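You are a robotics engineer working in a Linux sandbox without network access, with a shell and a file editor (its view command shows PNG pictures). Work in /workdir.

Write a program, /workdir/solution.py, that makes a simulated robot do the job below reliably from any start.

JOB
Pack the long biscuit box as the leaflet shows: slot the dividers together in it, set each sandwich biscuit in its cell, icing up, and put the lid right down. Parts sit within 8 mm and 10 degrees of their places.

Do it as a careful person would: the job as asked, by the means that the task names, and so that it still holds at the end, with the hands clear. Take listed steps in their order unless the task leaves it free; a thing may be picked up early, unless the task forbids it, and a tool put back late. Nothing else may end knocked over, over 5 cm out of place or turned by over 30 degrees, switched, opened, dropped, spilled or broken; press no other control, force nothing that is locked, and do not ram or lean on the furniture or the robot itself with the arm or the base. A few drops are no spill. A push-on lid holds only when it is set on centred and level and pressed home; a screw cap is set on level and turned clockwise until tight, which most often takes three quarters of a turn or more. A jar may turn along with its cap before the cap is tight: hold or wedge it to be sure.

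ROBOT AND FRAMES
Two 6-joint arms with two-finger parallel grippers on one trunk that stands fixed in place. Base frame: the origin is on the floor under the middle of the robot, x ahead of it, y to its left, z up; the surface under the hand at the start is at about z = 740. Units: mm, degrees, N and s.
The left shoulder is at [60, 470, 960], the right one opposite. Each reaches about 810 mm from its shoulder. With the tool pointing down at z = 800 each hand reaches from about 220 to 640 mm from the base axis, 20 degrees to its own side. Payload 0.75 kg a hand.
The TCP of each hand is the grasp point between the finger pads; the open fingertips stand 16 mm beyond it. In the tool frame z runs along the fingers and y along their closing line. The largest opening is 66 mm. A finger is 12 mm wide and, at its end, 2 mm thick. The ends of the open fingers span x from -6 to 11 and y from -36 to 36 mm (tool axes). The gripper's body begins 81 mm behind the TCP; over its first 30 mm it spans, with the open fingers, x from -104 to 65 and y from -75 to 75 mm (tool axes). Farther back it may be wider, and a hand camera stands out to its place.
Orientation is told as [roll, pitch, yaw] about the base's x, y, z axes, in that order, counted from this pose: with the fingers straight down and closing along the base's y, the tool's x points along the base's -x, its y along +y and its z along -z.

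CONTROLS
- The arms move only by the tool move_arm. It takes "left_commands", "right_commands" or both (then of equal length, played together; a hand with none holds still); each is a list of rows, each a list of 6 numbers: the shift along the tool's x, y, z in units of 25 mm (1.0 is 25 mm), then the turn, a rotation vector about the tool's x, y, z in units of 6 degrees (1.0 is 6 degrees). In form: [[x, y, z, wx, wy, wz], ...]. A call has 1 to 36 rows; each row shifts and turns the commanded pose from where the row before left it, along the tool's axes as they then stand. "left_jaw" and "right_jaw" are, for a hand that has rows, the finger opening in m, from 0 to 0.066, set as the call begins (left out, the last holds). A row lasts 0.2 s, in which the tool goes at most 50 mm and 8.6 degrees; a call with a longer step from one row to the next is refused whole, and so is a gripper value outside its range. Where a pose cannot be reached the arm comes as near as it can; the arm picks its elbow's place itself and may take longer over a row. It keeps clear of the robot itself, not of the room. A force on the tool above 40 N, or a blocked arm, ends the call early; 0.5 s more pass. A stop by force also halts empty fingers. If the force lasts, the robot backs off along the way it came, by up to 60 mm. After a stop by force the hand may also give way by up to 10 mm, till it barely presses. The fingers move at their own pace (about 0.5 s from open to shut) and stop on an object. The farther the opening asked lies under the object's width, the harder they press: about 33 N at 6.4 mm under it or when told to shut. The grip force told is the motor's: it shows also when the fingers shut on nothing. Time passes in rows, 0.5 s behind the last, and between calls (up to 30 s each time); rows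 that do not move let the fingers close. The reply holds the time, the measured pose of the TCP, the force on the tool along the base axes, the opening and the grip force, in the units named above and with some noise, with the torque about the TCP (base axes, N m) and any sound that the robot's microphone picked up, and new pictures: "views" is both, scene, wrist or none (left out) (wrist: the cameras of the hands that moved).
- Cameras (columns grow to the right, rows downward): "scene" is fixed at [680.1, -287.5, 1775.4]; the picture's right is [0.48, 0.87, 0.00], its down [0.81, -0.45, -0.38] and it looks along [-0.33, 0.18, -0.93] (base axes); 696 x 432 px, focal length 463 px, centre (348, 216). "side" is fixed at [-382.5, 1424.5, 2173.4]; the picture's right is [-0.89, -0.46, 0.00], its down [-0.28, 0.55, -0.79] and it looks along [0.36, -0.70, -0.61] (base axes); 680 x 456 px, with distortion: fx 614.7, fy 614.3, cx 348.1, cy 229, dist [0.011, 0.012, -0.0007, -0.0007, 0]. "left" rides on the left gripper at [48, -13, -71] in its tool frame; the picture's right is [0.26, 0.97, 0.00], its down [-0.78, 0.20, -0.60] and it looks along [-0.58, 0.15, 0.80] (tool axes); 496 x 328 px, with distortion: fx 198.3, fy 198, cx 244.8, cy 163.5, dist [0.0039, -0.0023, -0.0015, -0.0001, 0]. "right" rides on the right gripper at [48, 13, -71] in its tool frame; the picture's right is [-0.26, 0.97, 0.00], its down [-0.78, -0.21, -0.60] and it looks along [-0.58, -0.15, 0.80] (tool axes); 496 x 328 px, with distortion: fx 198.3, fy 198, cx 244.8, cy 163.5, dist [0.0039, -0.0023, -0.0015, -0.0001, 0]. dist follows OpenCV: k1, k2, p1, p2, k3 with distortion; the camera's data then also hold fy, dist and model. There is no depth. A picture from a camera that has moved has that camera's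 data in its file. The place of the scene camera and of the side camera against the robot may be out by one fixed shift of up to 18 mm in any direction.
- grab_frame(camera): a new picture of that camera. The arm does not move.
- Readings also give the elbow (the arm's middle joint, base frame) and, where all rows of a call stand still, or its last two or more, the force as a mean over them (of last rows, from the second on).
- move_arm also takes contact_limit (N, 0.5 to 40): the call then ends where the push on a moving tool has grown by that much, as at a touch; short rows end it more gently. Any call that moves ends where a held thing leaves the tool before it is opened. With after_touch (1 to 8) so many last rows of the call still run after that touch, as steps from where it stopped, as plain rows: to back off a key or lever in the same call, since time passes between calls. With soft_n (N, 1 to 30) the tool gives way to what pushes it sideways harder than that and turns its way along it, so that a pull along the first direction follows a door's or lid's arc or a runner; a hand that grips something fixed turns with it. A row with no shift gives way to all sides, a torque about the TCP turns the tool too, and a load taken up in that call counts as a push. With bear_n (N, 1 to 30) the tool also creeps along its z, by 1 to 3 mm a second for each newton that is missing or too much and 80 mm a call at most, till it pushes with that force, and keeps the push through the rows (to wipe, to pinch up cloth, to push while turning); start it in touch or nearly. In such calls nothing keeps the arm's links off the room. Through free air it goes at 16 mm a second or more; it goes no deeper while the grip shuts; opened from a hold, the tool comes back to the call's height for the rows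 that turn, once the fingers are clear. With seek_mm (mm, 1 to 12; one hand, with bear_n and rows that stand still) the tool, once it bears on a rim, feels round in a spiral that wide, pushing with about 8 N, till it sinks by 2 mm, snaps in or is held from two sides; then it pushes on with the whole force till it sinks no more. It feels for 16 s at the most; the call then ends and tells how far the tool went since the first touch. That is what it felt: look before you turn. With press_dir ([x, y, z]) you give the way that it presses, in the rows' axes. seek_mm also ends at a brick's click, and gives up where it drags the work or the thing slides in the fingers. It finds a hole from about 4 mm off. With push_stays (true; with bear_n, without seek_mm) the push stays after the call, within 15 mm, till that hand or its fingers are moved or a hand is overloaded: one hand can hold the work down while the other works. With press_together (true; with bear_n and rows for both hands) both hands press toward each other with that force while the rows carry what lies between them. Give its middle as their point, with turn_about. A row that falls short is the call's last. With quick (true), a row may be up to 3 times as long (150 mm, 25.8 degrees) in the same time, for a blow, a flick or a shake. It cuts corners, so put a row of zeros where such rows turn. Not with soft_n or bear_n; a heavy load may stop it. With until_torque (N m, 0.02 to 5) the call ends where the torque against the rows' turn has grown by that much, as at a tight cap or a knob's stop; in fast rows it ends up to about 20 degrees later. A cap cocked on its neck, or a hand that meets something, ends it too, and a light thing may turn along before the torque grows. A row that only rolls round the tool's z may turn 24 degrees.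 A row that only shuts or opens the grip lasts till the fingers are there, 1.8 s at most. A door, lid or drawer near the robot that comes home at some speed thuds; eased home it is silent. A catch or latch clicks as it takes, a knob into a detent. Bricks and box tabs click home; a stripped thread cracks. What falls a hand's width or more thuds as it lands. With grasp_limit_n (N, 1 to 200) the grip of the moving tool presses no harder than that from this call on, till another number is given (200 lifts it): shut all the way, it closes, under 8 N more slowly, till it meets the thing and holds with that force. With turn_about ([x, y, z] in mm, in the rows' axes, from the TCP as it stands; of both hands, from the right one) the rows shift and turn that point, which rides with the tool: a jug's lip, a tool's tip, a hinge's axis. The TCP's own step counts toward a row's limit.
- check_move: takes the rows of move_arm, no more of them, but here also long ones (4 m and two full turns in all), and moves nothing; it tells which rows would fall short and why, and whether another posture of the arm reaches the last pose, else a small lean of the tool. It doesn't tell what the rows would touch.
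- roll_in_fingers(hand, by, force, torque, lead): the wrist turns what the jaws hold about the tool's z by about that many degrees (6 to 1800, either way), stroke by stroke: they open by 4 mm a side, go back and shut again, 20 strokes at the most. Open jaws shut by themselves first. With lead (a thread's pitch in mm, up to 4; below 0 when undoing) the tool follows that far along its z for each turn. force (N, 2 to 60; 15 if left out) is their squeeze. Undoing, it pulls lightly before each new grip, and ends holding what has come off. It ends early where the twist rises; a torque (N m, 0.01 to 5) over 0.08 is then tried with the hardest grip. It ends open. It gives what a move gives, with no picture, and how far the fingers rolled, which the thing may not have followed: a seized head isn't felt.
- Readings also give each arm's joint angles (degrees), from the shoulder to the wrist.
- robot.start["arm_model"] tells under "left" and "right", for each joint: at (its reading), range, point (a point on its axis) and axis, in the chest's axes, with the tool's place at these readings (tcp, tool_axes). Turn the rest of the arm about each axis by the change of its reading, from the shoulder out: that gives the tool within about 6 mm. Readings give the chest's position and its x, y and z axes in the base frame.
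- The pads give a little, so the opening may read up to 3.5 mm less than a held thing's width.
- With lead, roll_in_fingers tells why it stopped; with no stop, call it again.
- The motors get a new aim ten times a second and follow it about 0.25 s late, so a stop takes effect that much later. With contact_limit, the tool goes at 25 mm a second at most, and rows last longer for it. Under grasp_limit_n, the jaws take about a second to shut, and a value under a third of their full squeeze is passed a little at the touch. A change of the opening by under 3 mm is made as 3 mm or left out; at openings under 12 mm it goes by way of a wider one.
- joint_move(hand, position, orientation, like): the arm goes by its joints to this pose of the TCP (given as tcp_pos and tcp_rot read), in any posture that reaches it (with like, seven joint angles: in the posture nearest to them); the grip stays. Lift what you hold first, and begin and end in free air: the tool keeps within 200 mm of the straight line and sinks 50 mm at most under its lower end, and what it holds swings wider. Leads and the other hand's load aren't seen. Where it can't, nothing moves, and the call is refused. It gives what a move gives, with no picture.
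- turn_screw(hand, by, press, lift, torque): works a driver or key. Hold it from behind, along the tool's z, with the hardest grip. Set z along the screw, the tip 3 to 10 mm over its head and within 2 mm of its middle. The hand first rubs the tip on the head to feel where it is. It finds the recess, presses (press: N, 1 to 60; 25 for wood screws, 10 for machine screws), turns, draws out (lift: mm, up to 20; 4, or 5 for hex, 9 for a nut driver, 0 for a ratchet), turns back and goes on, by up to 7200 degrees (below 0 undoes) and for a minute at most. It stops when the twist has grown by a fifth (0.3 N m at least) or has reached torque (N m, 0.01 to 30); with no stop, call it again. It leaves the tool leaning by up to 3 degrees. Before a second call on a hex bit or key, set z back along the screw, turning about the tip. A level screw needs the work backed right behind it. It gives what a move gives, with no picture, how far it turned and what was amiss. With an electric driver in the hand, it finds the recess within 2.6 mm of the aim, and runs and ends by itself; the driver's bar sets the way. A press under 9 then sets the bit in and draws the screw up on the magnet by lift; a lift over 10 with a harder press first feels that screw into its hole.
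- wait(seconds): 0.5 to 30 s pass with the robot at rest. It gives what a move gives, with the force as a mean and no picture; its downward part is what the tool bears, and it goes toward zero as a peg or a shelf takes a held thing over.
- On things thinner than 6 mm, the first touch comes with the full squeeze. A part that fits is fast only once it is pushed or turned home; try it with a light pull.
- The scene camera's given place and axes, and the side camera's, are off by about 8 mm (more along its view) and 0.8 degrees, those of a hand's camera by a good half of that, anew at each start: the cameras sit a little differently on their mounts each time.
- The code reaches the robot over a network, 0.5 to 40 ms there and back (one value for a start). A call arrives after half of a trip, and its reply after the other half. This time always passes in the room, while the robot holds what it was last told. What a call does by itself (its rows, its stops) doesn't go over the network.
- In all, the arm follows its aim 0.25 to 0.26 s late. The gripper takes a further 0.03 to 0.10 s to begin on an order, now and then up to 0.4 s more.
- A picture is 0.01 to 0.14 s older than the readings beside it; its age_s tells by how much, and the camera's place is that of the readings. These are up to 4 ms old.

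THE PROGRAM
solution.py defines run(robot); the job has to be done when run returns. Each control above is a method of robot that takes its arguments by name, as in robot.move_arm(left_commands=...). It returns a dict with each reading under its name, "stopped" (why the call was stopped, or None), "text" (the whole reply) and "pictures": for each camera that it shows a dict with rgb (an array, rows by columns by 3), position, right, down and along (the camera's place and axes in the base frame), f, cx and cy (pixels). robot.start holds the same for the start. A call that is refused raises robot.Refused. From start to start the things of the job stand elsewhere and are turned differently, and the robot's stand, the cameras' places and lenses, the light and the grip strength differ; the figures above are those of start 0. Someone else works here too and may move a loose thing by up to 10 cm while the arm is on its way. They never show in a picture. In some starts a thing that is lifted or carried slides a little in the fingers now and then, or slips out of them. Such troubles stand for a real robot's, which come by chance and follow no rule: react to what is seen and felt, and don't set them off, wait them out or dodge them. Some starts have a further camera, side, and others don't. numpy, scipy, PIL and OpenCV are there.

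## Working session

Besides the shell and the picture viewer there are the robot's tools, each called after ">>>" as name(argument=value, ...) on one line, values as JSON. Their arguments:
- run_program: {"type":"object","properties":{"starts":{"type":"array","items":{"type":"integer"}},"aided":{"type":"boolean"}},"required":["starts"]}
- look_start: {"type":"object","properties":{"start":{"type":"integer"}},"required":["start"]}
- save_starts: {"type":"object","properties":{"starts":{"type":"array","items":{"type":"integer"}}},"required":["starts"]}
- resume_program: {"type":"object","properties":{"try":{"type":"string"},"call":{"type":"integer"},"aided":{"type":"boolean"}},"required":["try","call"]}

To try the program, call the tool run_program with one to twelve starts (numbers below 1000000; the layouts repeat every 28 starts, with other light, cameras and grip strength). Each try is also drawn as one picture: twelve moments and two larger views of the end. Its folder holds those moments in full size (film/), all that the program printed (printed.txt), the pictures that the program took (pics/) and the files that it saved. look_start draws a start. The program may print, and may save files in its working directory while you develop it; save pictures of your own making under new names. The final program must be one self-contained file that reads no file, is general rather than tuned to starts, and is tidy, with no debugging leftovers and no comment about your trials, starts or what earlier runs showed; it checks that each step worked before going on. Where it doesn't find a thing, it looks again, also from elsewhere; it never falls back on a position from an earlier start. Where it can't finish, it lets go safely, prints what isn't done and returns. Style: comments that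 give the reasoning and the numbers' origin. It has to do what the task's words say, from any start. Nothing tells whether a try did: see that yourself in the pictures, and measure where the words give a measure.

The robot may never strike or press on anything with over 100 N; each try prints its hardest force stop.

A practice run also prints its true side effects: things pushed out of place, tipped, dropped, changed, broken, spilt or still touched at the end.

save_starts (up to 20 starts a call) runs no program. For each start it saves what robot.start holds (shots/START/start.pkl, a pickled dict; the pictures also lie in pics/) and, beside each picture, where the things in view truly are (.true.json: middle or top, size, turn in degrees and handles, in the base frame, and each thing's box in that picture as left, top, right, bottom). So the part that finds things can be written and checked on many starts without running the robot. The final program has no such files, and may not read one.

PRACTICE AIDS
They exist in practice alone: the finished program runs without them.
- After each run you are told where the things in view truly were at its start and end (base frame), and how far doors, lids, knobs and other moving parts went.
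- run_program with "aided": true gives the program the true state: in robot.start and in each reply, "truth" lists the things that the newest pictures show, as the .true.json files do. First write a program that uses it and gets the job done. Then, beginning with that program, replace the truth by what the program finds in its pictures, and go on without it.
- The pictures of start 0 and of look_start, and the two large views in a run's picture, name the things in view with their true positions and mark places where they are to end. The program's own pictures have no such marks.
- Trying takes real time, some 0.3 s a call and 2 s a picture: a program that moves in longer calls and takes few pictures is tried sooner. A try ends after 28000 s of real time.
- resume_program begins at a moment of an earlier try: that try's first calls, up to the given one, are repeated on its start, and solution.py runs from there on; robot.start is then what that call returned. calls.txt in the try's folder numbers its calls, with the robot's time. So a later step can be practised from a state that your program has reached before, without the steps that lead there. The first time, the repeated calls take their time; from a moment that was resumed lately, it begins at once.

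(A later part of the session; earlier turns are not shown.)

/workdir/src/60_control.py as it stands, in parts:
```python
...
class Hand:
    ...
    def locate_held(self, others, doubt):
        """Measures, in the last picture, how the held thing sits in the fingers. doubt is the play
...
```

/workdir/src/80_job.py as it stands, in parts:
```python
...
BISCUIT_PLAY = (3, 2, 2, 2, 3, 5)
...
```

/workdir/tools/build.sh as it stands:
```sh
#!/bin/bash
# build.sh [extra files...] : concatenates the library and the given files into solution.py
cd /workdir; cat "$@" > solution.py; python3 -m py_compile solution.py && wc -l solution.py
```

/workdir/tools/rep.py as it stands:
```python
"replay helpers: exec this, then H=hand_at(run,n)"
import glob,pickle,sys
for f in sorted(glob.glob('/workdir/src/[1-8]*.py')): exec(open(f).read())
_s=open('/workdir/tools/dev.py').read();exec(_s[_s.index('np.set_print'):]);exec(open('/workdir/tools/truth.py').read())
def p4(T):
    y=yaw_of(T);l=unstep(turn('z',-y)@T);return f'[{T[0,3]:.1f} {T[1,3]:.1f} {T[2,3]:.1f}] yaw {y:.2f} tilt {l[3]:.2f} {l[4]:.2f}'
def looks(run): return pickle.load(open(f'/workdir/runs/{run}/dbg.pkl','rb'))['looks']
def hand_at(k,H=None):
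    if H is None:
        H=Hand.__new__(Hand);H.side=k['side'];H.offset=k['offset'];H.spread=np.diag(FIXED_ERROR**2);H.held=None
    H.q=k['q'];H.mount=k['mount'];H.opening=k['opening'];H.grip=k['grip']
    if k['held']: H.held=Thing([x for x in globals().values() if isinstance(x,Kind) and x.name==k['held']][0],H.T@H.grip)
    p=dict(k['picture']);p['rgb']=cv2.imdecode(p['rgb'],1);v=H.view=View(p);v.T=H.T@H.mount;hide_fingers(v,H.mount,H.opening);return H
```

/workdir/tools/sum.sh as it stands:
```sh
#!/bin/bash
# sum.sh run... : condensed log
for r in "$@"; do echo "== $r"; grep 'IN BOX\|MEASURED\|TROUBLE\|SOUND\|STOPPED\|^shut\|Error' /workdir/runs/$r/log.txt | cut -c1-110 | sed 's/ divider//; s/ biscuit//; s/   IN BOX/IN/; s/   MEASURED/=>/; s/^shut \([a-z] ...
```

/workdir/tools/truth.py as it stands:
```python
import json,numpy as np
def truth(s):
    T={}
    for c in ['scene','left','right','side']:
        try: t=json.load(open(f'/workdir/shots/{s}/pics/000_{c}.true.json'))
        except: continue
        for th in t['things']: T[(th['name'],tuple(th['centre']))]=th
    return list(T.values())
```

```bash
cd /workdir && python3 - <<'E'
exec(open('/workdir/tools/rep.py').read())
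for run,kind in(('028_start58','round biscuit'),('028_start80','round biscuit'),('028_start80','flower')):
    print(run,kind,[(i+1,k['opening']) for i,k in enumerate(looks(run)) if k['held']==kind])
E
grep -h 'genexpr> round' runs/028_start58/log.txt runs/028_start80/log.txt; grep -h 'genexpr> flower' runs/028_start80/log.txt
```

```text
028_start58 round biscuit [(43, 31.9), (69, 32.9)]
028_start80 round biscuit [(42, 32.6), (70, 31.4)]
028_start80 flower [(39, 30.6), (58, 31.2), (60, 29.8), (63, 30.6), (73, 30.9), (75, 32.3)]
   fit 118 <genexpr> round biscuit m54 s0.95 pic 43 [ 1.2  -0.04  0.07 -0.72  0.87 -0.65]
   fit 119 <genexpr> round biscuit m53 s0.95 pic 43 [ 1.51 -0.1  -0.42 -1.04  1.39 -1.14]
   fit 212 <genexpr> round biscuit m55 s0.95 pic 69 [-0.43 -0.01 -0.3  -0.52  0.57 -1.2 ]
   fit 213 <genexpr> round biscuit m55 s0.95 pic 69 [-0.22  0.05 -0.63 -1.02  0.86 -1.69]
   fit 118 <genexpr> round biscuit m50 s0.93 pic 42 [ 0.8  -0.41 -0.47 -0.6  -1.25  0.91]
   fit 119 <genexpr> round biscuit m48 s0.89 pic 42 [ 0.78 -0.52 -0.6  -2.74 -0.44 -1.11]
   fit 214 <genexpr> round biscuit m54 s0.96 pic 70 [ 0.69 -0.15 -0.72 -0.63  1.55 -1.06]
   fit 215 <genexpr> round biscuit m53 s0.96 pic 70 [ 1.46 -0.2  -2.05 -1.23  2.58 -1.73]
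   fit 103 <genexpr> flower m54 s0.96 pic 39 [-0.16 -0.07  1.13 -0.6  -0.43 -0.54]
   fit 104 <genexpr> flower m55 s0.95 pic 39 [-0.46 -0.    1.62 -0.62 -1.   -0.6 ]
   fit 169 <genexpr> flower m56 s0.97 pic 58 [-1.34 -0.    0.54 -0.37 -0.98 -0.62]
   fit 170 <genexpr> flower m57 s0.98 pic 58 [-2.    0.14  1.48 -0.87 -1.87 -1.15]
   fit 172 <genexpr> flower m57 s0.95 pic 60 [-2.82 -0.03 -0.23  1.03 -0.2   0.3 ]
   fit 173 <genexpr> flower m58 s0.97 pic 60 [-3.62 -0.3   0.75  1.89 -1.73  0.62]
   fit 183 <genexpr> flower m52 s0.98 pic 63 [-0.17 -0.13  0.69 -0.27  1.07 -0.57]
   fit 184 <genexpr> flower m53 s1.00 pic 63 [-0.15 -0.11  0.7  -0.64  1.29 -0.8 ]
   fit 229 <genexpr> flower m53 s0.95 pic 73 [-1.21 -0.02 -0.04 -0.31 -1.23 -0.42]
   fit 230 <genexpr> flower m54 s0.96 pic 73 [-1.78  0.06  0.78  0.02 -2.42 -0.45]
   fit 232 <genexpr> flower m47 s0.84 pic 75 [-1.96  0.1  -0.14  0.13 -1.15  1.42]
   fit 233 <genexpr> flower m51 s0.85 pic 75 [-3.62 -0.41  1.96 -0.48 -5.04  1.38]
```

```bash
cd /workdir && python3 - <<'E'
exec(open('/workdir/tools/rep.py').read())
_f=fit_outline;F=[]
def fit_outline(*a,**k): F.append(_f(*a,**k));return F[-1]
for run,n in(('028_start58',43),('028_start80',42),('028_start80',63)):
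    H=hand_at(looks(run)[n-1]);del F[:];print(H.locate_held([],BISCUIT_PLAY),[(f.matched,f.share,f.x.round(1)) for f in F])
E
```

```text
True [(54, 1.0, array([ 2.1, -0.3, -1. , -0.9, -0.1, -0.5])), (53, 0.9814814814814815, array([ 2.7, -0.4, -1.9, -1.2,  0.6, -1.2]))]
True [(54, 1.0, array([ 1.2, -0.4, -1. , -0.6, -1.2, -0.3])), (54, 1.0, array([ 1.6, -0.4, -1.7, -0.9, -0.8, -1. ]))]
True [(56, 1.0, array([-0.3, -0.2,  0.9, -0.1,  0.8, -0.6])), (55, 0.9821428571428571, array([-0.4, -0.1,  1.1, -0.4,  0.7, -0.6]))]
```

```bash
cd /workdir && tools/build.sh src/*.py tools/debug.py && (python3 tools/mock.py 3 2>&1 | tail -8 & python3 tools/mock.py 22 2>&1 | tail -8; wait)
```

```text
1618 solution.py
The box is packed and its lid is down.
mock 3: t=613 calls=385 pics=82 real=45 lo(0,-1,0) sh(-1,77,0) sh(0,-79,-0) sh(0,-27,-0) sh(-1,25,-0) he(27,-53,-1) fl(26,-101,1) ro(26,-1,-0) he(-25,-105,0) fl(27,50,-1) fl(-27,-55,-0) he(-26,52,-1) ro(-26,-2,-0) fl(-27,104,-0) he(27,103,0) li(0,-1,1)
The box is packed and its lid is down.
mock 22: t=629 calls=395 pics=88 real=51 lo(-1,-2,0) sh(1,-80,-0) sh(-1,24,-0) sh(-1,-29,0) sh(-1,78,-0) he(-27,54,-0) fl(25,-105,-0) ro(25,-1,1) he(21,102,-1) fl(-26,-55,0) fl(-28,106,0) he(24,-53,0) ro(-26,-1,0) fl(25,51,-0) he(-25,-108,1) li(-1,-3,1)
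```

>>> run_program(starts=[87,90,91,92,94,96,100,104,107,109,110,111])

```text
start 87: the program ran to its end; ended at 845 s after 468 calls; force stops 0; side effects: none; picture: runs/029_start87/film.png
truly, at the start (base frame, mm): long biscuit box middle [392.0, -104.0, 757.0], turned -89.0 degrees; long divider middle [340.0, -449.0, 759.0], turned -76.0 degrees; short divider middle [448.0, -345.0, 759.0], turned 14.0 degrees; short divider middle [460.0, -394.0, 759.0], turned 14.0 degrees; short divider middle [472.0, -442.0, 759.0], turned 14.0 degrees; short divider middle [484.0, -491.0, 759.0], turned 14.0 degrees; heart sandwich biscuit middle [388.0, 106.0, 754.0], turned -86.0 degrees; flower sandwich biscuit middle [312.0, 232.0, 754.0], turned -86.0 degrees; round sandwich biscuit middle [515.0, 181.0, 754.0], turned -86.0 degrees; heart sandwich biscuit middle [378.0, 237.0, 754.0], turned -86.0 degrees; flower sandwich biscuit middle [454.0, 110.0, 754.0], turned -86.0 degrees; flower sandwich biscuit middle [317.0, 167.0, 754.0], turned -86.0 degrees; heart sandwich biscuit middle [444.0, 242.0, 754.0], turned -86.0 degrees; round sandwich biscuit middle [519.0, 115.0, 754.0], turned -86.0 degrees; flower sandwich biscuit middle [383.0, 171.0, 754.0], turned -86.0 degrees; heart sandwich biscuit middle [322.0, 101.0, 754.0], turned -86.0 degrees
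truly, at the end (base frame, mm): long biscuit box middle [393.0, -102.0, 757.0], turned -88.0 degrees; long divider middle [393.0, -102.0, 757.0], turned 92.0 degrees; short divider middle [393.0, -128.0, 757.0], turned 1.0 degrees; short divider middle [395.0, -180.0, 757.0], turned 1.0 degrees; short divider middle [392.0, -76.0, 757.0], turned 1.0 degrees; short divider middle [391.0, -24.0, 757.0], turned 2.0 degrees; heart sandwich biscuit middle [422.0, -154.0, 754.0], turned -90.0 degrees; flower sandwich biscuit middle [422.0, -204.0, 754.0], turned -88.0 degrees; round sandwich biscuit middle [367.0, -104.0, 754.0], turned -90.0 degrees; heart sandwich biscuit middle [366.0, -51.0, 754.0], turned -88.0 degrees; flower sandwich biscuit middle [419.0, -50.0, 754.0], turned -86.0 degrees; flower sandwich biscuit middle [368.0, -154.0, 754.0], turned -87.0 degrees; heart sandwich biscuit middle [416.0, 2.0, 754.0], turned -88.0 degrees; round sandwich biscuit middle [421.0, -100.0, 754.0], turned -88.0 degrees; flower sandwich biscuit middle [364.0, 2.0, 754.0], turned -90.0 degrees; heart sandwich biscuit middle [369.0, -207.0, 754.0], turned -87.0 degrees
The box is packed and its lid is down.

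start 90: the program ran to its end; ended at 861 s after 477 calls; force stops 0; side effects: none; picture: runs/029_start90/film.png
truly, at the start (base frame, mm): long biscuit box middle [365.0, -124.0, 757.0], turned -101.0 degrees; long divider middle [337.0, -433.0, 759.0], turned -91.0 degrees; short divider middle [468.0, -360.0, 759.0], turned -1.0 degrees; short divider middle [467.0, -410.0, 759.0], turned -1.0 degrees; short divider middle [467.0, -460.0, 759.0], turned -1.0 degrees; short divider middle [466.0, -510.0, 759.0], turned -1.0 degrees; heart sandwich biscuit middle [357.0, 142.0, 754.0], turned -104.0 degrees; flower sandwich biscuit middle [325.0, 286.0, 754.0], turned -104.0 degrees; round sandwich biscuit middle [501.0, 175.0, 754.0], turned -104.0 degrees; heart sandwich biscuit middle [389.0, 271.0, 754.0], turned -104.0 degrees; flower sandwich biscuit middle [421.0, 127.0, 754.0], turned -104.0 degrees; flower sandwich biscuit middle [309.0, 222.0, 754.0], turned -104.0 degrees; heart sandwich biscuit middle [453.0, 255.0, 754.0], turned -104.0 degrees; round sandwich biscuit middle [485.0, 111.0, 754.0], turned -104.0 degrees; flower sandwich biscuit middle [373.0, 206.0, 754.0], turned -104.0 degrees; heart sandwich biscuit middle [293.0, 158.0, 754.0], turned -104.0 degrees
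truly, at the end (base frame, mm): long biscuit box middle [371.0, -113.0, 757.0], turned -101.0 degrees; long divider middle [372.0, -112.0, 757.0], turned -101.0 degrees; short divider middle [357.0, -189.0, 757.0], turned -11.0 degrees; short divider middle [367.0, -138.0, 757.0], turned -11.0 degrees; short divider middle [377.0, -87.0, 757.0], turned -12.0 degrees; short divider middle [387.0, -36.0, 757.0], turned -11.0 degrees; heart sandwich biscuit middle [353.0, -58.0, 754.0], turned -100.0 degrees; flower sandwich biscuit middle [376.0, -219.0, 754.0], turned -101.0 degrees; round sandwich biscuit middle [397.0, -117.0, 754.0], turned -101.0 degrees; heart sandwich biscuit middle [383.0, -169.0, 754.0], turned -101.0 degrees; flower sandwich biscuit middle [406.0, -68.0, 754.0], turned -101.0 degrees; flower sandwich biscuit middle [366.0, -4.0, 754.0], turned -102.0 degrees; heart sandwich biscuit middle [416.0, -17.0, 754.0], turned -98.0 degrees; round sandwich biscuit middle [345.0, -109.0, 754.0], turned -102.0 degrees; flower sandwich biscuit middle [335.0, -158.0, 754.0], turned -100.0 degrees; heart sandwich biscuit middle [324.0, -208.0, 754.0], turned -100.0 degrees
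Trouble: the heart isn't where it was.
The box is packed and its lid is down.

start 91: the program ran to its end; ended at 863 s after 466 calls; force stops 0; side effects: none; picture: runs/029_start91/film.png
truly, at the start (base frame, mm): long biscuit box middle [379.0, -155.0, 757.0], turned -82.0 degrees; long divider middle [379.0, -523.0, 759.0], turned -65.0 degrees; short divider middle [466.0, -401.0, 759.0], turned 25.0 degrees; short divider middle [487.0, -447.0, 759.0], turned 25.0 degrees; short divider middle [508.0, -492.0, 759.0], turned 25.0 degrees; short divider middle [528.0, -538.0, 759.0], turned 25.0 degrees; heart sandwich biscuit middle [393.0, 68.0, 754.0], turned -96.0 degrees; flower sandwich biscuit middle [342.0, 206.0, 754.0], turned -96.0 degrees; round sandwich biscuit middle [532.0, 119.0, 754.0], turned -96.0 degrees; heart sandwich biscuit middle [408.0, 199.0, 754.0], turned -96.0 degrees; flower sandwich biscuit middle [459.0, 60.0, 754.0], turned -96.0 degrees; flower sandwich biscuit middle [335.0, 140.0, 754.0], turned -96.0 degrees; heart sandwich biscuit middle [473.0, 192.0, 754.0], turned -96.0 degrees; round sandwich biscuit middle [525.0, 53.0, 754.0], turned -96.0 degrees; flower sandwich biscuit middle [400.0, 133.0, 754.0], turned -96.0 degrees; heart sandwich biscuit middle [328.0, 75.0, 754.0], turned -96.0 degrees
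truly, at the end (base frame, mm): long biscuit box middle [382.0, -149.0, 757.0], turned -82.0 degrees; long divider middle [383.0, -149.0, 757.0], turned 98.0 degrees; short divider middle [394.0, -226.0, 757.0], turned 7.0 degrees; short divider middle [387.0, -175.0, 757.0], turned 7.0 degrees; short divider middle [379.0, -123.0, 757.0], turned 8.0 degrees; short divider middle [372.0, -72.0, 757.0], turned 7.0 degrees; heart sandwich biscuit middle [414.0, -196.0, 754.0], turned -83.0 degrees; flower sandwich biscuit middle [403.0, -99.0, 754.0], turned -82.0 degrees; round sandwich biscuit middle [409.0, -145.0, 754.0], turned -82.0 degrees; heart sandwich biscuit middle [368.0, -257.0, 754.0], turned -82.0 degrees; flower sandwich biscuit middle [363.0, -199.0, 754.0], turned -81.0 degrees; flower sandwich biscuit middle [422.0, -245.0, 754.0], turned -82.0 degrees; heart sandwich biscuit middle [350.0, -101.0, 754.0], turned -81.0 degrees; round sandwich biscuit middle [357.0, -150.0, 754.0], turned -81.0 degrees; flower sandwich biscuit middle [342.0, -49.0, 754.0], turned -83.0 degrees; heart sandwich biscuit middle [395.0, -41.0, 754.0], turned -83.0 degrees
The box is packed and its lid is down.

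start 92: the program ran to its end; ended at 928 s after 512 calls; force stops 0; side effects: gb flower4 broken; picture: runs/029_start92/film.png
truly, at the start (base frame, mm): long biscuit box middle [372.0, -60.0, 757.0], turned -85.0 degrees; long divider middle [315.0, -402.0, 759.0], turned 93.0 degrees; short divider middle [495.0, -292.0, 759.0], turned 7.0 degrees; short divider middle [501.0, -342.0, 759.0], turned 7.0 degrees; short divider middle [507.0, -392.0, 759.0], turned 7.0 degrees; short divider middle [512.0, -441.0, 759.0], turned 7.0 degrees; heart sandwich biscuit middle [410.0, 176.0, 754.0], turned -76.0 degrees; flower sandwich biscuit middle [313.0, 287.0, 754.0], turned -76.0 degrees; round sandwich biscuit middle [522.0, 273.0, 754.0], turned -76.0 degrees; heart sandwich biscuit middle [377.0, 304.0, 754.0], turned -76.0 degrees; flower sandwich biscuit middle [474.0, 192.0, 754.0], turned -76.0 degrees; flower sandwich biscuit middle [330.0, 223.0, 754.0], turned -76.0 degrees; heart sandwich biscuit middle [441.0, 320.0, 754.0], turned -76.0 degrees; round sandwich biscuit middle [538.0, 209.0, 754.0], turned -76.0 degrees; flower sandwich biscuit middle [394.0, 240.0, 754.0], turned -76.0 degrees; heart sandwich biscuit middle [346.0, 159.0, 754.0], turned -76.0 degrees
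truly, at the end (base frame, mm): long biscuit box middle [428.0, -16.0, 757.0], turned -83.0 degrees; long divider middle [429.0, -15.0, 757.0], turned 97.0 degrees; short divider middle [438.0, -92.0, 757.0], turned 7.0 degrees; short divider middle [432.0, -40.0, 757.0], turned 6.0 degrees; short divider middle [426.0, 11.0, 757.0], turned 6.0 degrees; short divider middle [420.0, 63.0, 757.0], turned 8.0 degrees; heart sandwich biscuit middle [396.0, 32.0, 754.0], turned -83.0 degrees; flower sandwich biscuit middle [446.0, 39.0, 754.0], turned -83.0 degrees; round sandwich biscuit middle [402.0, -19.0, 754.0], turned -83.0 degrees; heart sandwich biscuit middle [461.0, -63.0, 754.0], turned -85.0 degrees; flower sandwich biscuit middle [411.0, -70.0, 754.0], turned -83.0 degrees; flower sandwich biscuit middle [390.0, 86.0, 754.0], turned -83.0 degrees; heart sandwich biscuit middle [442.0, 90.0, 754.0], turned -86.0 degrees; round sandwich biscuit middle [456.0, -15.0, 754.0], turned -84.0 degrees; flower sandwich biscuit middle [465.0, -117.0, 754.0], turned -82.0 degrees; heart sandwich biscuit middle [415.0, -120.0, 754.0], turned -84.0 degrees
Trouble: the box isn't where it was.
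The box is packed and its lid is down.

start 94: the program ran to its end; ended at 809 s after 453 calls; force stops 0; side effects: none; picture: runs/029_start94/film.png
truly, at the start (base frame, mm): long biscuit box middle [375.0, -110.0, 757.0], turned -105.0 degrees; long divider middle [368.0, -447.0, 759.0], turned -84.0 degrees; short divider middle [489.0, -359.0, 759.0], turned 6.0 degrees; short divider middle [494.0, -408.0, 759.0], turned 6.0 degrees; short divider middle [500.0, -458.0, 759.0], turned 6.0 degrees; short divider middle [505.0, -508.0, 759.0], turned 6.0 degrees; heart sandwich biscuit middle [377.0, 120.0, 754.0], turned -89.0 degrees; flower sandwich biscuit middle [309.0, 250.0, 754.0], turned -89.0 degrees; round sandwich biscuit middle [508.0, 188.0, 754.0], turned -89.0 degrees; heart sandwich biscuit middle [375.0, 252.0, 754.0], turned -89.0 degrees; flower sandwich biscuit middle [443.0, 121.0, 754.0], turned -89.0 degrees; flower sandwich biscuit middle [310.0, 184.0, 754.0], turned -89.0 degrees; heart sandwich biscuit middle [441.0, 253.0, 754.0], turned -89.0 degrees; round sandwich biscuit middle [509.0, 122.0, 754.0], turned -89.0 degrees; flower sandwich biscuit middle [376.0, 185.0, 754.0], turned -89.0 degrees; heart sandwich biscuit middle [311.0, 118.0, 754.0], turned -89.0 degrees
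truly, at the end (base frame, mm): long biscuit box middle [375.0, -107.0, 757.0], turned -106.0 degrees; long divider middle [375.0, -108.0, 757.0], turned 74.0 degrees; short divider middle [355.0, -183.0, 757.0], turned -16.0 degrees; short divider middle [368.0, -133.0, 757.0], turned -16.0 degrees; short divider middle [396.0, -32.0, 757.0], turned -17.0 degrees; short divider middle [382.0, -82.0, 757.0], turned -16.0 degrees; heart sandwich biscuit middle [377.0, 120.0, 754.0], turned -89.0 degrees; flower sandwich biscuit middle [371.0, -214.0, 754.0], turned -106.0 degrees; round sandwich biscuit middle [403.0, -115.0, 754.0], turned -105.0 degrees; heart sandwich biscuit middle [375.0, 251.0, 754.0], turned -89.0 degrees; flower sandwich biscuit middle [413.0, -63.0, 754.0], turned -106.0 degrees; flower sandwich biscuit middle [310.0, 184.0, 754.0], turned -89.0 degrees; heart sandwich biscuit middle [388.0, -163.0, 754.0], turned -105.0 degrees; round sandwich biscuit middle [509.0, 122.0, 754.0], turned -89.0 degrees; flower sandwich biscuit middle [373.0, -213.0, 775.0], turned -106.0 degrees; heart sandwich biscuit middle [431.0, -12.0, 754.0], turned -107.0 degrees
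Trouble: the flower doesn't show in its place.
Trouble: no flower is to be seen.
Trouble: the flower doesn't show in its place.
Trouble: the flower doesn't show in its place.
Trouble: the flower doesn't show in its place.
Trouble: the flower doesn't show in its place.
Not done. Still to be packed: flower, flower, heart, round biscuit, flower, heart, lid.

start 96: the program ran to its end; ended at 923 s after 496 calls; force stops 0; side effects: none; picture: runs/029_start96/film.png
truly, at the start (base frame, mm): long biscuit box middle [381.0, -140.0, 757.0], turned -85.0 degrees; long divider middle [355.0, -490.0, 759.0], turned -75.0 degrees; short divider middle [462.0, -385.0, 759.0], turned 15.0 degrees; short divider middle [475.0, -433.0, 759.0], turned 15.0 degrees; short divider middle [487.0, -481.0, 759.0], turned 15.0 degrees; short divider middle [500.0, -530.0, 759.0], turned 15.0 degrees; heart sandwich biscuit middle [388.0, 78.0, 754.0], turned -96.0 degrees; flower sandwich biscuit middle [337.0, 217.0, 754.0], turned -96.0 degrees; round sandwich biscuit middle [526.0, 129.0, 754.0], turned -96.0 degrees; heart sandwich biscuit middle [402.0, 209.0, 754.0], turned -96.0 degrees; flower sandwich biscuit middle [453.0, 71.0, 754.0], turned -96.0 degrees; flower sandwich biscuit middle [329.0, 151.0, 754.0], turned -96.0 degrees; heart sandwich biscuit middle [468.0, 202.0, 754.0], turned -96.0 degrees; round sandwich biscuit middle [519.0, 63.0, 754.0], turned -96.0 degrees; flower sandwich biscuit middle [395.0, 144.0, 754.0], turned -96.0 degrees; heart sandwich biscuit middle [322.0, 85.0, 754.0], turned -96.0 degrees
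truly, at the end (base frame, mm): long biscuit box middle [378.0, -132.0, 757.0], turned -85.0 degrees; long divider middle [378.0, -131.0, 757.0], turned 95.0 degrees; short divider middle [381.0, -157.0, 757.0], turned 5.0 degrees; short divider middle [385.0, -209.0, 757.0], turned 4.0 degrees; short divider middle [376.0, -105.0, 757.0], turned 5.0 degrees; short divider middle [372.0, -54.0, 757.0], turned 5.0 degrees; heart sandwich biscuit middle [410.0, -180.0, 754.0], turned -87.0 degrees; flower sandwich biscuit middle [411.0, -235.0, 754.0], turned -84.0 degrees; round sandwich biscuit middle [402.0, -129.0, 754.0], turned -85.0 degrees; heart sandwich biscuit middle [358.0, -238.0, 754.0], turned -84.0 degrees; flower sandwich biscuit middle [404.0, -82.0, 754.0], turned -86.0 degrees; flower sandwich biscuit middle [343.0, -28.0, 754.0], turned -82.0 degrees; heart sandwich biscuit middle [346.0, -87.0, 754.0], turned -82.0 degrees; round sandwich biscuit middle [353.0, -133.0, 754.0], turned -84.0 degrees; flower sandwich biscuit middle [357.0, -187.0, 754.0], turned -85.0 degrees; heart sandwich biscuit middle [399.0, -22.0, 754.0], turned -86.0 degrees
The box is packed and its lid is down.

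start 100: the program ran to its end; ended at 894 s after 495 calls; force stops 0; side effects: none; picture: runs/029_start100/film.png
truly, at the start (base frame, mm): long biscuit box middle [429.0, -136.0, 757.0], turned -94.0 degrees; long divider middle [416.0, -474.0, 759.0], turned -83.0 degrees; short divider middle [535.0, -383.0, 759.0], turned 7.0 degrees; short divider middle [542.0, -433.0, 759.0], turned 7.0 degrees; short divider middle [548.0, -482.0, 759.0], turned 7.0 degrees; short divider middle [554.0, -532.0, 759.0], turned 7.0 degrees; heart sandwich biscuit middle [472.0, 80.0, 754.0], turned -79.0 degrees; flower sandwich biscuit middle [383.0, 197.0, 754.0], turned -79.0 degrees; round sandwich biscuit middle [589.0, 169.0, 754.0], turned -79.0 degrees; heart sandwich biscuit middle [448.0, 209.0, 754.0], turned -79.0 degrees; flower sandwich biscuit middle [537.0, 92.0, 754.0], turned -79.0 degrees; flower sandwich biscuit middle [395.0, 132.0, 754.0], turned -79.0 degrees; heart sandwich biscuit middle [512.0, 222.0, 754.0], turned -79.0 degrees; round sandwich biscuit middle [602.0, 104.0, 754.0], turned -79.0 degrees; flower sandwich biscuit middle [460.0, 144.0, 754.0], turned -79.0 degrees; heart sandwich biscuit middle [407.0, 67.0, 754.0], turned -79.0 degrees
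truly, at the end (base frame, mm): long biscuit box middle [431.0, -131.0, 757.0], turned -93.0 degrees; long divider middle [432.0, -130.0, 757.0], turned 87.0 degrees; short divider middle [427.0, -208.0, 757.0], turned -3.0 degrees; short divider middle [430.0, -156.0, 757.0], turned -3.0 degrees; short divider middle [436.0, -53.0, 757.0], turned -7.0 degrees; short divider middle [433.0, -104.0, 757.0], turned -3.0 degrees; heart sandwich biscuit middle [410.0, -80.0, 754.0], turned -93.0 degrees; flower sandwich biscuit middle [451.0, -237.0, 754.0], turned -93.0 degrees; round sandwich biscuit middle [457.0, -131.0, 754.0], turned -92.0 degrees; heart sandwich biscuit middle [395.0, -232.0, 754.0], turned -90.0 degrees; flower sandwich biscuit middle [465.0, -84.0, 754.0], turned -94.0 degrees; flower sandwich biscuit middle [403.0, -181.0, 754.0], turned -93.0 degrees; heart sandwich biscuit middle [453.0, -185.0, 754.0], turned -93.0 degrees; round sandwich biscuit middle [405.0, -130.0, 754.0], turned -93.0 degrees; flower sandwich biscuit middle [412.0, -28.0, 754.0], turned -94.0 degrees; heart sandwich biscuit middle [465.0, -26.0, 754.0], turned -96.0 degrees
The box is packed and its lid is down.

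start 104: the program ran to its end; ended at 785 s after 434 calls; force stops 0; side effects: none; picture: runs/029_start104/film.png
truly, at the start (base frame, mm): long biscuit box middle [390.0, -104.0, 757.0], turned -82.0 degrees; long divider middle [357.0, -459.0, 759.0], turned -70.0 degrees; short divider middle [453.0, -344.0, 759.0], turned 20.0 degrees; short divider middle [470.0, -391.0, 759.0], turned 20.0 degrees; short divider middle [487.0, -438.0, 759.0], turned 20.0 degrees; short divider middle [504.0, -485.0, 759.0], turned 20.0 degrees; heart sandwich biscuit middle [388.0, 106.0, 754.0], turned -93.0 degrees; flower sandwich biscuit middle [329.0, 241.0, 754.0], turned -93.0 degrees; round sandwich biscuit middle [523.0, 166.0, 754.0], turned -93.0 degrees; heart sandwich biscuit middle [395.0, 238.0, 754.0], turned -93.0 degrees; flower sandwich biscuit middle [454.0, 103.0, 754.0], turned -93.0 degrees; flower sandwich biscuit middle [326.0, 175.0, 754.0], turned -93.0 degrees; heart sandwich biscuit middle [461.0, 235.0, 754.0], turned -93.0 degrees; round sandwich biscuit middle [520.0, 100.0, 754.0], turned -93.0 degrees; flower sandwich biscuit middle [391.0, 172.0, 754.0], turned -93.0 degrees; heart sandwich biscuit middle [322.0, 109.0, 754.0], turned -93.0 degrees
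truly, at the end (base frame, mm): long biscuit box middle [394.0, -92.0, 757.0], turned -82.0 degrees; long divider middle [394.0, -91.0, 757.0], turned 98.0 degrees; short divider middle [398.0, -116.0, 757.0], turned 7.0 degrees; short divider middle [405.0, -168.0, 757.0], turned 8.0 degrees; short divider middle [391.0, -65.0, 757.0], turned 8.0 degrees; short divider middle [384.0, -14.0, 757.0], turned 6.0 degrees; heart sandwich biscuit middle [430.0, -135.0, 754.0], turned -83.0 degrees; flower sandwich biscuit middle [433.0, -192.0, 754.0], turned -81.0 degrees; round sandwich biscuit middle [424.0, -90.0, 754.0], turned -82.0 degrees; heart sandwich biscuit middle [380.0, -198.0, 754.0], turned -82.0 degrees; flower sandwich biscuit middle [414.0, -36.0, 754.0], turned -82.0 degrees; flower sandwich biscuit middle [353.0, 8.0, 754.0], turned -83.0 degrees; heart sandwich biscuit middle [358.0, -43.0, 754.0], turned -79.0 degrees; round sandwich biscuit middle [370.0, -97.0, 754.0], turned -82.0 degrees; flower sandwich biscuit middle [374.0, -146.0, 754.0], turned -82.0 degrees; heart sandwich biscuit middle [406.0, 18.0, 754.0], turned -84.0 degrees
The box is packed and its lid is down.

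start 107: the program ran to its end; ended at 873 s after 490 calls; force stops 0; side effects: none; picture: runs/029_start107/film.png
truly, at the start (base frame, mm): long biscuit box middle [426.0, -170.0, 757.0], turned -100.0 degrees; long divider middle [373.0, -557.0, 759.0], turned -97.0 degrees; short divider middle [528.0, -404.0, 759.0], turned 7.0 degrees; short divider middle [534.0, -453.0, 759.0], turned 7.0 degrees; short divider middle [540.0, -503.0, 759.0], turned 7.0 degrees; short divider middle [545.0, -553.0, 759.0], turned 7.0 degrees; heart sandwich biscuit middle [427.0, 63.0, 754.0], turned -94.0 degrees; flower sandwich biscuit middle [371.0, 200.0, 754.0], turned -94.0 degrees; round sandwich biscuit middle [564.0, 119.0, 754.0], turned -94.0 degrees; heart sandwich biscuit middle [437.0, 195.0, 754.0], turned -94.0 degrees; flower sandwich biscuit middle [493.0, 58.0, 754.0], turned -94.0 degrees; flower sandwich biscuit middle [366.0, 134.0, 754.0], turned -94.0 degrees; heart sandwich biscuit middle [503.0, 190.0, 754.0], turned -94.0 degrees; round sandwich biscuit middle [559.0, 54.0, 754.0], turned -94.0 degrees; flower sandwich biscuit middle [432.0, 129.0, 754.0], turned -94.0 degrees; heart sandwich biscuit middle [361.0, 68.0, 754.0], turned -94.0 degrees
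truly, at the end (base frame, mm): long biscuit box middle [433.0, -168.0, 757.0], turned -100.0 degrees; long divider middle [434.0, -167.0, 757.0], turned 80.0 degrees; short divider middle [438.0, -142.0, 757.0], turned -11.0 degrees; short divider middle [447.0, -91.0, 757.0], turned -12.0 degrees; short divider middle [420.0, -244.0, 757.0], turned -13.0 degrees; short divider middle [429.0, -193.0, 757.0], turned -11.0 degrees; heart sandwich biscuit middle [451.0, -222.0, 754.0], turned -101.0 degrees; flower sandwich biscuit middle [399.0, -214.0, 754.0], turned -100.0 degrees; round sandwich biscuit middle [460.0, -174.0, 754.0], turned -99.0 degrees; heart sandwich biscuit middle [388.0, -264.0, 754.0], turned -99.0 degrees; flower sandwich biscuit middle [466.0, -121.0, 754.0], turned -100.0 degrees; flower sandwich biscuit middle [443.0, -271.0, 754.0], turned -100.0 degrees; heart sandwich biscuit middle [417.0, -112.0, 754.0], turned -101.0 degrees; round sandwich biscuit middle [408.0, -161.0, 754.0], turned -100.0 degrees; flower sandwich biscuit middle [426.0, -61.0, 754.0], turned -99.0 degrees; heart sandwich biscuit middle [476.0, -68.0, 754.0], turned -101.0 degrees
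Trouble: no box is to be seen.
The box is packed and its lid is down.

start 109: the program ran to its end; ended at 774 s after 433 calls; force stops 0; side effects: none; picture: runs/029_start109/film.png
truly, at the start (base frame, mm): long biscuit box middle [357.0, -115.0, 757.0], turned -94.0 degrees; long divider middle [366.0, -447.0, 759.0], turned 105.0 degrees; short divider middle [504.0, -373.0, 759.0], turned 2.0 degrees; short divider middle [506.0, -423.0, 759.0], turned 2.0 degrees; short divider middle [508.0, -473.0, 759.0], turned 2.0 degrees; short divider middle [510.0, -523.0, 759.0], turned 2.0 degrees; heart sandwich biscuit middle [399.0, 127.0, 754.0], turned -93.0 degrees; flower sandwich biscuit middle [340.0, 262.0, 754.0], turned -93.0 degrees; round sandwich biscuit middle [534.0, 187.0, 754.0], turned -93.0 degrees; heart sandwich biscuit middle [406.0, 259.0, 754.0], turned -93.0 degrees; flower sandwich biscuit middle [465.0, 124.0, 754.0], turned -93.0 degrees; flower sandwich biscuit middle [336.0, 197.0, 754.0], turned -93.0 degrees; heart sandwich biscuit middle [472.0, 256.0, 754.0], turned -93.0 degrees; round sandwich biscuit middle [531.0, 121.0, 754.0], turned -93.0 degrees; flower sandwich biscuit middle [402.0, 193.0, 754.0], turned -93.0 degrees; heart sandwich biscuit middle [333.0, 131.0, 754.0], turned -93.0 degrees
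truly, at the end (base frame, mm): long biscuit box middle [359.0, -108.0, 757.0], turned -93.0 degrees; long divider middle [360.0, -109.0, 757.0], turned -93.0 degrees; short divider middle [356.0, -187.0, 757.0], turned -4.0 degrees; short divider middle [359.0, -135.0, 757.0], turned -3.0 degrees; short divider middle [364.0, -31.0, 757.0], turned -3.0 degrees; short divider middle [361.0, -83.0, 757.0], turned -3.0 degrees; heart sandwich biscuit middle [327.0, -211.0, 754.0], turned -93.0 degrees; flower sandwich biscuit middle [381.0, -213.0, 754.0], turned -93.0 degrees; round sandwich biscuit middle [388.0, -113.0, 754.0], turned -93.0 degrees; heart sandwich biscuit middle [390.0, -8.0, 754.0], turned -93.0 degrees; flower sandwich biscuit middle [389.0, -59.0, 754.0], turned -93.0 degrees; flower sandwich biscuit middle [339.0, -2.0, 754.0], turned -94.0 degrees; heart sandwich biscuit middle [337.0, -60.0, 754.0], turned -93.0 degrees; round sandwich biscuit middle [335.0, -108.0, 754.0], turned -94.0 degrees; flower sandwich biscuit middle [331.0, -160.0, 754.0], turned -93.0 degrees; heart sandwich biscuit middle [386.0, -160.0, 754.0], turned -94.0 degrees
The box is packed and its lid is down.

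start 110: the program ran to its end; ended at 939 s after 507 calls; force stops 0; side effects: none; picture: runs/029_start110/film.png
truly, at the start (base frame, mm): long biscuit box middle [411.0, -118.0, 757.0], turned -109.0 degrees; long divider middle [400.0, -470.0, 759.0], turned 89.0 degrees; short divider middle [548.0, -374.0, 759.0], turned -4.0 degrees; short divider middle [544.0, -424.0, 759.0], turned -4.0 degrees; short divider middle [541.0, -474.0, 759.0], turned -4.0 degrees; short divider middle [537.0, -524.0, 759.0], turned -4.0 degrees; heart sandwich biscuit middle [475.0, 120.0, 754.0], turned -73.0 degrees; flower sandwich biscuit middle [374.0, 227.0, 754.0], turned -73.0 degrees; round sandwich biscuit middle [583.0, 221.0, 754.0], turned -73.0 degrees; heart sandwich biscuit middle [437.0, 246.0, 754.0], turned -73.0 degrees; flower sandwich biscuit middle [539.0, 139.0, 754.0], turned -73.0 degrees; flower sandwich biscuit middle [393.0, 164.0, 754.0], turned -73.0 degrees; heart sandwich biscuit middle [501.0, 265.0, 754.0], turned -73.0 degrees; round sandwich biscuit middle [602.0, 158.0, 754.0], turned -73.0 degrees; flower sandwich biscuit middle [456.0, 183.0, 754.0], turned -73.0 degrees; heart sandwich biscuit middle [412.0, 101.0, 754.0], turned -73.0 degrees
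truly, at the end (base frame, mm): long biscuit box middle [410.0, -134.0, 757.0], turned -108.0 degrees; long divider middle [411.0, -134.0, 757.0], turned 72.0 degrees; short divider middle [387.0, -208.0, 757.0], turned -17.0 degrees; short divider middle [403.0, -158.0, 757.0], turned -18.0 degrees; short divider middle [419.0, -109.0, 757.0], turned -18.0 degrees; short divider middle [435.0, -60.0, 757.0], turned -18.0 degrees; heart sandwich biscuit middle [401.0, -77.0, 754.0], turned -109.0 degrees; flower sandwich biscuit middle [403.0, -240.0, 754.0], turned -107.0 degrees; round sandwich biscuit middle [435.0, -141.0, 754.0], turned -108.0 degrees; heart sandwich biscuit middle [353.0, -224.0, 754.0], turned -106.0 degrees; flower sandwich biscuit middle [454.0, -92.0, 754.0], turned -108.0 degrees; flower sandwich biscuit middle [369.0, -175.0, 754.0], turned -107.0 degrees; heart sandwich biscuit middle [419.0, -191.0, 754.0], turned -108.0 degrees; round sandwich biscuit middle [386.0, -128.0, 754.0], turned -137.0 degrees; flower sandwich biscuit middle [417.0, -25.0, 754.0], turned -110.0 degrees; heart sandwich biscuit middle [472.0, -38.0, 754.0], turned -111.0 degrees
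The box is packed and its lid is down.

start 111: the program ran to its end; ended at 997 s after 553 calls; force stops 0; side effects: none; picture: runs/029_start111/film.png
truly, at the start (base frame, mm): long biscuit box middle [361.0, -107.0, 757.0], turned -93.0 degrees; long divider middle [342.0, -412.0, 759.0], turned -89.0 degrees; short divider middle [470.0, -334.0, 759.0], turned 1.0 degrees; short divider middle [471.0, -384.0, 759.0], turned 1.0 degrees; short divider middle [472.0, -434.0, 759.0], turned 1.0 degrees; short divider middle [473.0, -484.0, 759.0], turned 1.0 degrees; heart sandwich biscuit middle [385.0, 103.0, 754.0], turned -87.0 degrees; flower sandwich biscuit middle [311.0, 231.0, 754.0], turned -87.0 degrees; round sandwich biscuit middle [513.0, 176.0, 754.0], turned -87.0 degrees; heart sandwich biscuit middle [377.0, 234.0, 754.0], turned -87.0 degrees; flower sandwich biscuit middle [451.0, 106.0, 754.0], turned -87.0 degrees; flower sandwich biscuit middle [315.0, 165.0, 754.0], turned -87.0 degrees; heart sandwich biscuit middle [443.0, 238.0, 754.0], turned -87.0 degrees; round sandwich biscuit middle [517.0, 110.0, 754.0], turned -87.0 degrees; flower sandwich biscuit middle [381.0, 168.0, 754.0], turned -87.0 degrees; heart sandwich biscuit middle [319.0, 99.0, 754.0], turned -87.0 degrees
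truly, at the end (base frame, mm): long biscuit box middle [363.0, -98.0, 757.0], turned -93.0 degrees; long divider middle [363.0, -98.0, 757.0], turned -93.0 degrees; short divider middle [358.0, -176.0, 757.0], turned -3.0 degrees; short divider middle [361.0, -124.0, 757.0], turned -3.0 degrees; short divider middle [364.0, -72.0, 757.0], turned 1.0 degrees; short divider middle [367.0, -20.0, 757.0], turned -3.0 degrees; heart sandwich biscuit middle [389.0, -147.0, 754.0], turned -94.0 degrees; flower sandwich biscuit middle [381.0, -202.0, 754.0], turned -93.0 degrees; round sandwich biscuit middle [338.0, -99.0, 754.0], turned -92.0 degrees; heart sandwich biscuit middle [330.0, -201.0, 754.0], turned -91.0 degrees; flower sandwich biscuit middle [335.0, -147.0, 754.0], turned -93.0 degrees; flower sandwich biscuit middle [342.0, 6.0, 754.0], turned -93.0 degrees; heart sandwich biscuit middle [340.0, -47.0, 754.0], turned -93.0 degrees; round sandwich biscuit middle [392.0, -100.0, 754.0], turned -92.0 degrees; flower sandwich biscuit middle [391.0, -46.0, 754.0], turned -93.0 degrees; heart sandwich biscuit middle [395.0, 8.0, 754.0], turned -96.0 degrees
Trouble: no short divider is to be seen.
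Trouble: no short divider is to be seen.
Trouble: no short divider is to be seen.
The box is packed and its lid is down.
```

```bash
cd /workdir; tools/sum.sh 029_start94 | tail -42; grep -n 'look\|fit\|->' runs/029_start94/log.txt | grep -B14 -m1 -A30 'measure flower m[0-9]* s0\.[0-4]' | cut -c1-140
```

```text
=> heart [1.3 0.2 0.1] 0.31 -0.30 0.10
=> short [-0.5 0.1 -0.2] -0.24 0.21 -0.02
=> short [-0.3 0.4 -0.1] -0.59 -0.13 -0.00
shut l 30.3 4.4
shut r 30.8 4.5
IN flower [30.9 -100.6 51.5] -0.06 1.29 0.22
IN flower [25.9 -104.8 47.3] 0.19 0.32 0.27
=> flower None
=> flower None
=> flower None
=> flower None
TROUBLE the flower doesn't show in its place
TROUBLE no flower is to be seen
shut l 29.2 5.2
shut r 30.9 3.5
IN flower [26.0 -104.1 50.8] -1.08 0.65 -0.37
=> flower None
=> flower None
=> flower None
=> flower None
TROUBLE the flower doesn't show in its place
shut r 29.6 5.1
IN flower [26.9 -105.4 49.8] -0.76 -1.38 -0.56
=> flower None
=> flower None
=> flower None
=> flower None
TROUBLE the flower doesn't show in its place
shut r 30.1 4.6
IN flower [26.5 -104.9 49.5] -0.79 -0.70 -0.49
=> flower None
=> flower None
=> flower None
=> flower None
TROUBLE the flower doesn't show in its place
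shut r 29.8 4.4
IN flower [26.3 -105.0 48.5] -0.24 -0.35 -0.48
=> flower None
=> flower None
=> flower None
=> flower None
TROUBLE the flower doesn't show in its place
333:   fit 105 measure short divider m40 s0.95 pic 47 [-0.51  0.67 -0.62  2.93  0.08  8.29]
334:   fit 106 measure short divider m3 s0.07 pic 47 [ 0.09  1.3   0.19 -0.42  0.2  -4.05]
338:look 48 left t=338.0 open 66.0 [442.6 125.0 787.2] yaw -29.09 tilt 0.60 -20.66
339:   fit 107 locate flower m61 s0.85 pic 48 
340:      -> flower [440.1 128.3 744.0] yaw 1.98 tilt 0.00 0.00 off [ 0.52 -0.34  0.38 -1.26  1.09  5.23]
346:look 49 left t=351.7 open 30.3 [417.1 -53.3 802.4] yaw -45.45 tilt -0.30 -21.33
347:   fit 108 <genexpr> flower m57 s0.93 pic 49 [-2.02 -0.3   1.52 -0.56  0.   -0.32]
348:   fit 109 <genexpr> flower m60 s0.97 pic 49 [-2.92 -0.01  2.99 -0.78 -1.12 -0.39]
349:   fit 110 locate box m171 s0.94 pic 49 
350:      -> box [378.6 -101.9 740.1] yaw -15.06 tilt 0.00 0.00 off [ 0.52 -0.48  0.29 -0.87  0.86  5.36]
356:look 50 left t=363.2 open 66.0 [417.9 -63.0 794.2] yaw -45.22 tilt -1.03 -21.35
357:   fit 111 locate box m164 s0.87 pic 50 
358:      -> box [380.2 -102.2 740.1] yaw -15.13 tilt 0.00 0.00 off [ 0.52 -0.5   0.27 -0.71  0.78  5.42]
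359:   fit 112 measure flower m72 s1.00 pic 50 [-1.13  0.03  0.36 -0.57 -0.67  0.06]
360:   fit 113 measure flower m6 s0.08 pic 50 [-0.63 -1.22 -0.35  0.03 -0.03  0.54]
362:   fit 114 measure short divider m34 s0.89 pic 50 [-0.61  0.   -0.04 -2.43 -0.02 -1.2 ]
363:   fit 115 measure short divider m29 s0.69 pic 50 [-0.04 -0.44  0.13 -1.5  -0.01 -1.11]
364:   fit 116 measure short divider m35 s0.92 pic 50 [-0.62 -0.08 -0.06 -2.42 -0.45 10.65]
365:   fit 117 measure short divider m2 s0.06 pic 50 [-0.01 -0.3   0.02  0.06 -0.   -0.22]
367:   fit 118 measure short divider m21 s0.54 pic 50 [-0.54 -0.03 -0.24  0.    0.12  0.12]
368:   fit 119 measure short divider m19 s0.45 pic 50 [-0.02  4.56 -1.11 -0.91  0.02  0.21]
369:   fit 120 measure short divider m3 s0.07 pic 50 [ 0.03  1.47 -0.25 -0.28  0.06  1.29]
370:   fit 121 measure short divider m22 s0.55 pic 50 [ -0.73   0.08  -0.31  -0.06  -0.86 -11.27]
373:look 51 left t=366.6 open 66.0 [507.9 186.0 795.1] yaw -43.05 tilt -0.47 -28.67
374:   fit 122 locate round biscuit m66 s0.92 pic 51 
375:      -> round biscuit [505.1 192.1 744.0] yaw 2.43 tilt 0.00 0.00 off [ 0.52 -0.36  0.38 -1.33  1.22  5.07]
382:look 52 left t=383.9 open 31.3 [409.0 -113.9 804.4] yaw -59.91 tilt 0.10 -28.60
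383:   fit 123 <genexpr> round biscuit m55 s0.98 pic 52 [-0.28 -0.38 -1.06 -0.28 -0.62 -0.54]
384:   fit 124 <genexpr> round biscuit m55 s1.00 pic 52 [ 0.09 -0.43 -1.67 -0.44 -0.24 -0.97]
385:   fit 125 locate box m149 s0.84 pic 52 
386:      -> box [381.9 -102.7 740.2] yaw -15.47 tilt 0.00 0.00 off [ 0.52 -0.41  0.26 -0.48  0.45  5.56]
394:look 53 left t=400.0 open 66.0 [411.6 -115.3 793.9] yaw -61.25 tilt 0.18 -27.87
395:   fit 126 locate box m154 s0.81 pic 53 
396:      -> box [381.5 -103.4 740.2] yaw -15.48 tilt 0.00 0.00 off [ 0.52 -0.43  0.25 -0.56  0.44  5.52]
397:   fit 127 measure round biscuit m62 s0.86 pic 53 [ 1.97 -0.24  1.2   0.57 -1.35  0.25]
398:   fit 128 measure round biscuit m59 s0.82 pic 53 [ 0.41  0.47 -7.33  0.98  1.08  0.91]
400:   fit 129 measure short divider m21 s0.58 pic 53 [-0.47  0.04 -0.22  0.14  0.07  0.16]
401:   fit 130 measure short divider m14 s0.36 pic 53 [-0.01  2.08 -0.21 -0.42  0.01  0.22]
402:   fit 131 measure short divider m6 s0.16 pic 53 [-0.05  1.01 -0.04  0.03  0.05  2.89]
403:   fit 132 measure short divider m21 s0.58 pic 53 [ -0.58   0.06  -0.26   0.01  -0.32 -11.63]
405:   fit 133 measure short divider m24 s0.63 pic 53 [-1.15 -0.43 -0.34  0.09  0.18 -0.27]
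406:   fit 134 measure short divider m0 s0.00 pic 53 [-1.56 -0.74 -0.44  0.11  0.23 -1.43]
407:   fit 135 measure short divider m24 s0.65 pic 53 [-0.67 -0.44 -0.22 -0.06  1.63 10.34]
408:   fit 136 measure short divider m22 s0.61 pic 53 [ -1.31  -0.19  -0.38  -0.02  -1.34 -10.9 ]
412:look 54 right t=408.0 open 66.0 [235.2 -2.8 917.4] yaw 0.19 tilt -0.70 -0.72
```

```bash
cd /workdir && tools/sum.sh 029_start92 | grep -v '=> short' | tail -60; grep -n 'round' runs/029_start110/log.txt | grep -v 'fit' | cut -c1-120
```

```text
IN short [-0.0 -29.7 46.3] 22.90 0.16 -0.31
IN short [0.1 -23.9 27.2] 0.19 -0.66 -0.32
shut r 0.8 33.3
IN short [1.9 -80.1 51.0] 22.82 0.05 0.08
IN short [-0.0 -76.0 25.3] -0.10 -0.47 0.14
shut l 28.1 4.6
IN heart [30.5 103.4 43.6] -0.46 2.29 -1.52
=> heart [-1.0 -0.7 -0.9] -1.55 0.58 -0.57
shut l 29.4 3.8
IN flower [27.5 53.7 43.0] -0.16 0.17 -1.27
=> flower [-3.0 -0.3 0.2] 0.44 -0.23 -0.93
shut r 0.9 29.7
shut l 30.8 3.1
IN round [29.4 0.7 47.5] -0.60 1.07 -0.74
=> round [1.2 -2.9 -0.1] -0.14 -0.62 -0.68
shut l 33.6 2.2
shut r 30.2 2.9
IN heart [27.3 -51.0 51.8] 2.08 -1.04 1.20
=> heart [-0.6 1.6 1.3] -2.35 -0.20 -0.40
shut l 28.1 4.3
shut r 29.8 3.9
IN flower [23.8 -104.0 46.8] -1.73 -2.12 0.84
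=> flower [-1.8 -2.0 0.4] 0.70 -0.62 1.09
shut l 31.0 3.1
IN flower [-22.9 108.6 43.2] -1.18 -0.11 0.51
IN flower [-25.7 104.7 48.0] -0.38 -0.69 -0.01
=> flower [-0.9 2.5 0.9] 0.70 0.01 0.35
shut l 28.7 4.4
IN heart [-23.9 58.0 43.9] -0.05 0.20 -0.21
IN heart [-24.4 53.0 47.2] 0.34 0.87 0.02
=> heart [-0.8 -0.2 -0.3] 1.08 0.74 -0.25
shut l 30.8 3.4
IN round [-22.1 0.0 48.5] 0.26 1.08 -0.07
=> round [-0.1 -1.3 -0.1] -0.61 -0.44 0.16
shut l 27.2 4.0
IN flower [-23.7 -49.3 45.8] 0.91 1.47 0.90
=> flower [1.6 -0.8 -0.2] 0.73 0.09 0.29
shut r 0.8 33.0
shut l 27.9 4.7
shut r 28.3 4.1
IN heart [-24.8 -102.7 45.1] 0.18 1.17 0.10
=> heart [-0.2 0.1 -0.5] 0.15 0.17 -0.09
=> long [0.6 0.3 0.0] 0.01 -0.09 -0.14
=> heart [0.7 0.2 0.3] -1.74 -0.24 -0.01
=> heart [0.7 -2.5 -0.3] -1.09 0.54 -0.05
=> heart [-0.3 -2.0 -1.2] 0.13 -0.51 0.90
=> flower [-2.0 -1.7 0.3] -0.38 -1.28 -2.28
=> flower [1.1 0.2 0.8] -0.79 -0.61 -1.40
=> round [-0.3 -1.5 -0.1] 0.06 -0.20 -0.18
=> round [1.2 -4.2 0.3] 0.23 0.20 0.03
=> flower [-1.7 -1.3 -0.6] -0.10 -0.32 -0.45
=> heart None
=> heart [0.7 1.2 -1.3] -2.16 -0.01 1.15
=> flower None
=> flower [-0.8 0.6 0.4] 0.09 -0.11 -0.37
shut r 45.2 22.0
IN lid [-6.7 -7.6 47.9] 3.24 0.29 0.15
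IN lid [-4.8 -7.3 41.7] -0.47 1.59 -3.92
IN lid [0.0 1.0 18.6] 0.18 0.15 -0.13
=> lid [3.3 0.2 -2.1] -0.08 -0.46 -1.43
284:      -> round biscuit [575.5 213.8 744.0] yaw 13.69 tilt 0.00 0.00 off [-0.73 -0.12  0.07  1.03 -0.28  0.8 ]
290:      -> round biscuit [598.8 150.2 744.0] yaw 15.08 tilt 0.00 0.00 off [-0.73 -0.3  -0.05  0.96 -0.44  0.86]
379:      -> round biscuit [583.7 216.0 744.0] yaw 16.88 tilt 0.00 0.00 off [-0.73 -0.22  0.01  0.5  -0.36  0.82]
383:      -> round biscuit [584.7 216.7 744.0] yaw 16.49 tilt 0.00 0.00 off [-0.74 -0.24 -0.    0.69 -0.36  0.84]
400:      -> round biscuit [303.9 -18.9 740.0] yaw -88.20 tilt 0.00 0.00 off [-0.75 -0.21 -0.32  1.77  0.96  0.51]
413:   IN BOX round biscuit [28.3 1.3 48.2] yaw 0.58 tilt 0.54 -1.54
424:   MEASURED round biscuit [-0.5 -1.4 0.6] yaw 0.36 tilt 0.12 -0.02
671:      -> round biscuit [601.8 158.7 744.0] yaw 37.92 tilt 0.00 0.00 off [-0.75 -0.12  0.07  0.96 -0.17  1.09]
675:      -> round biscuit [601.9 159.5 744.0] yaw 44.42 tilt 0.00 0.00 off [-0.74 -0.24  0.02  0.94 -0.09  1.11]
688:   IN BOX round biscuit [-25.8 -1.0 47.1] yaw 0.96 tilt 0.06 2.69
702:   MEASURED round biscuit [1.7 -1.5 -0.4] yaw -0.70 tilt -0.98 -0.53
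903:   MEASURED round biscuit [-0.5 -0.2 0.1] yaw 0.19 tilt -0.27 -0.57
909:   MEASURED round biscuit [1.6 -2.6 -0.7] yaw 0.58 tilt -0.14 -0.31
```

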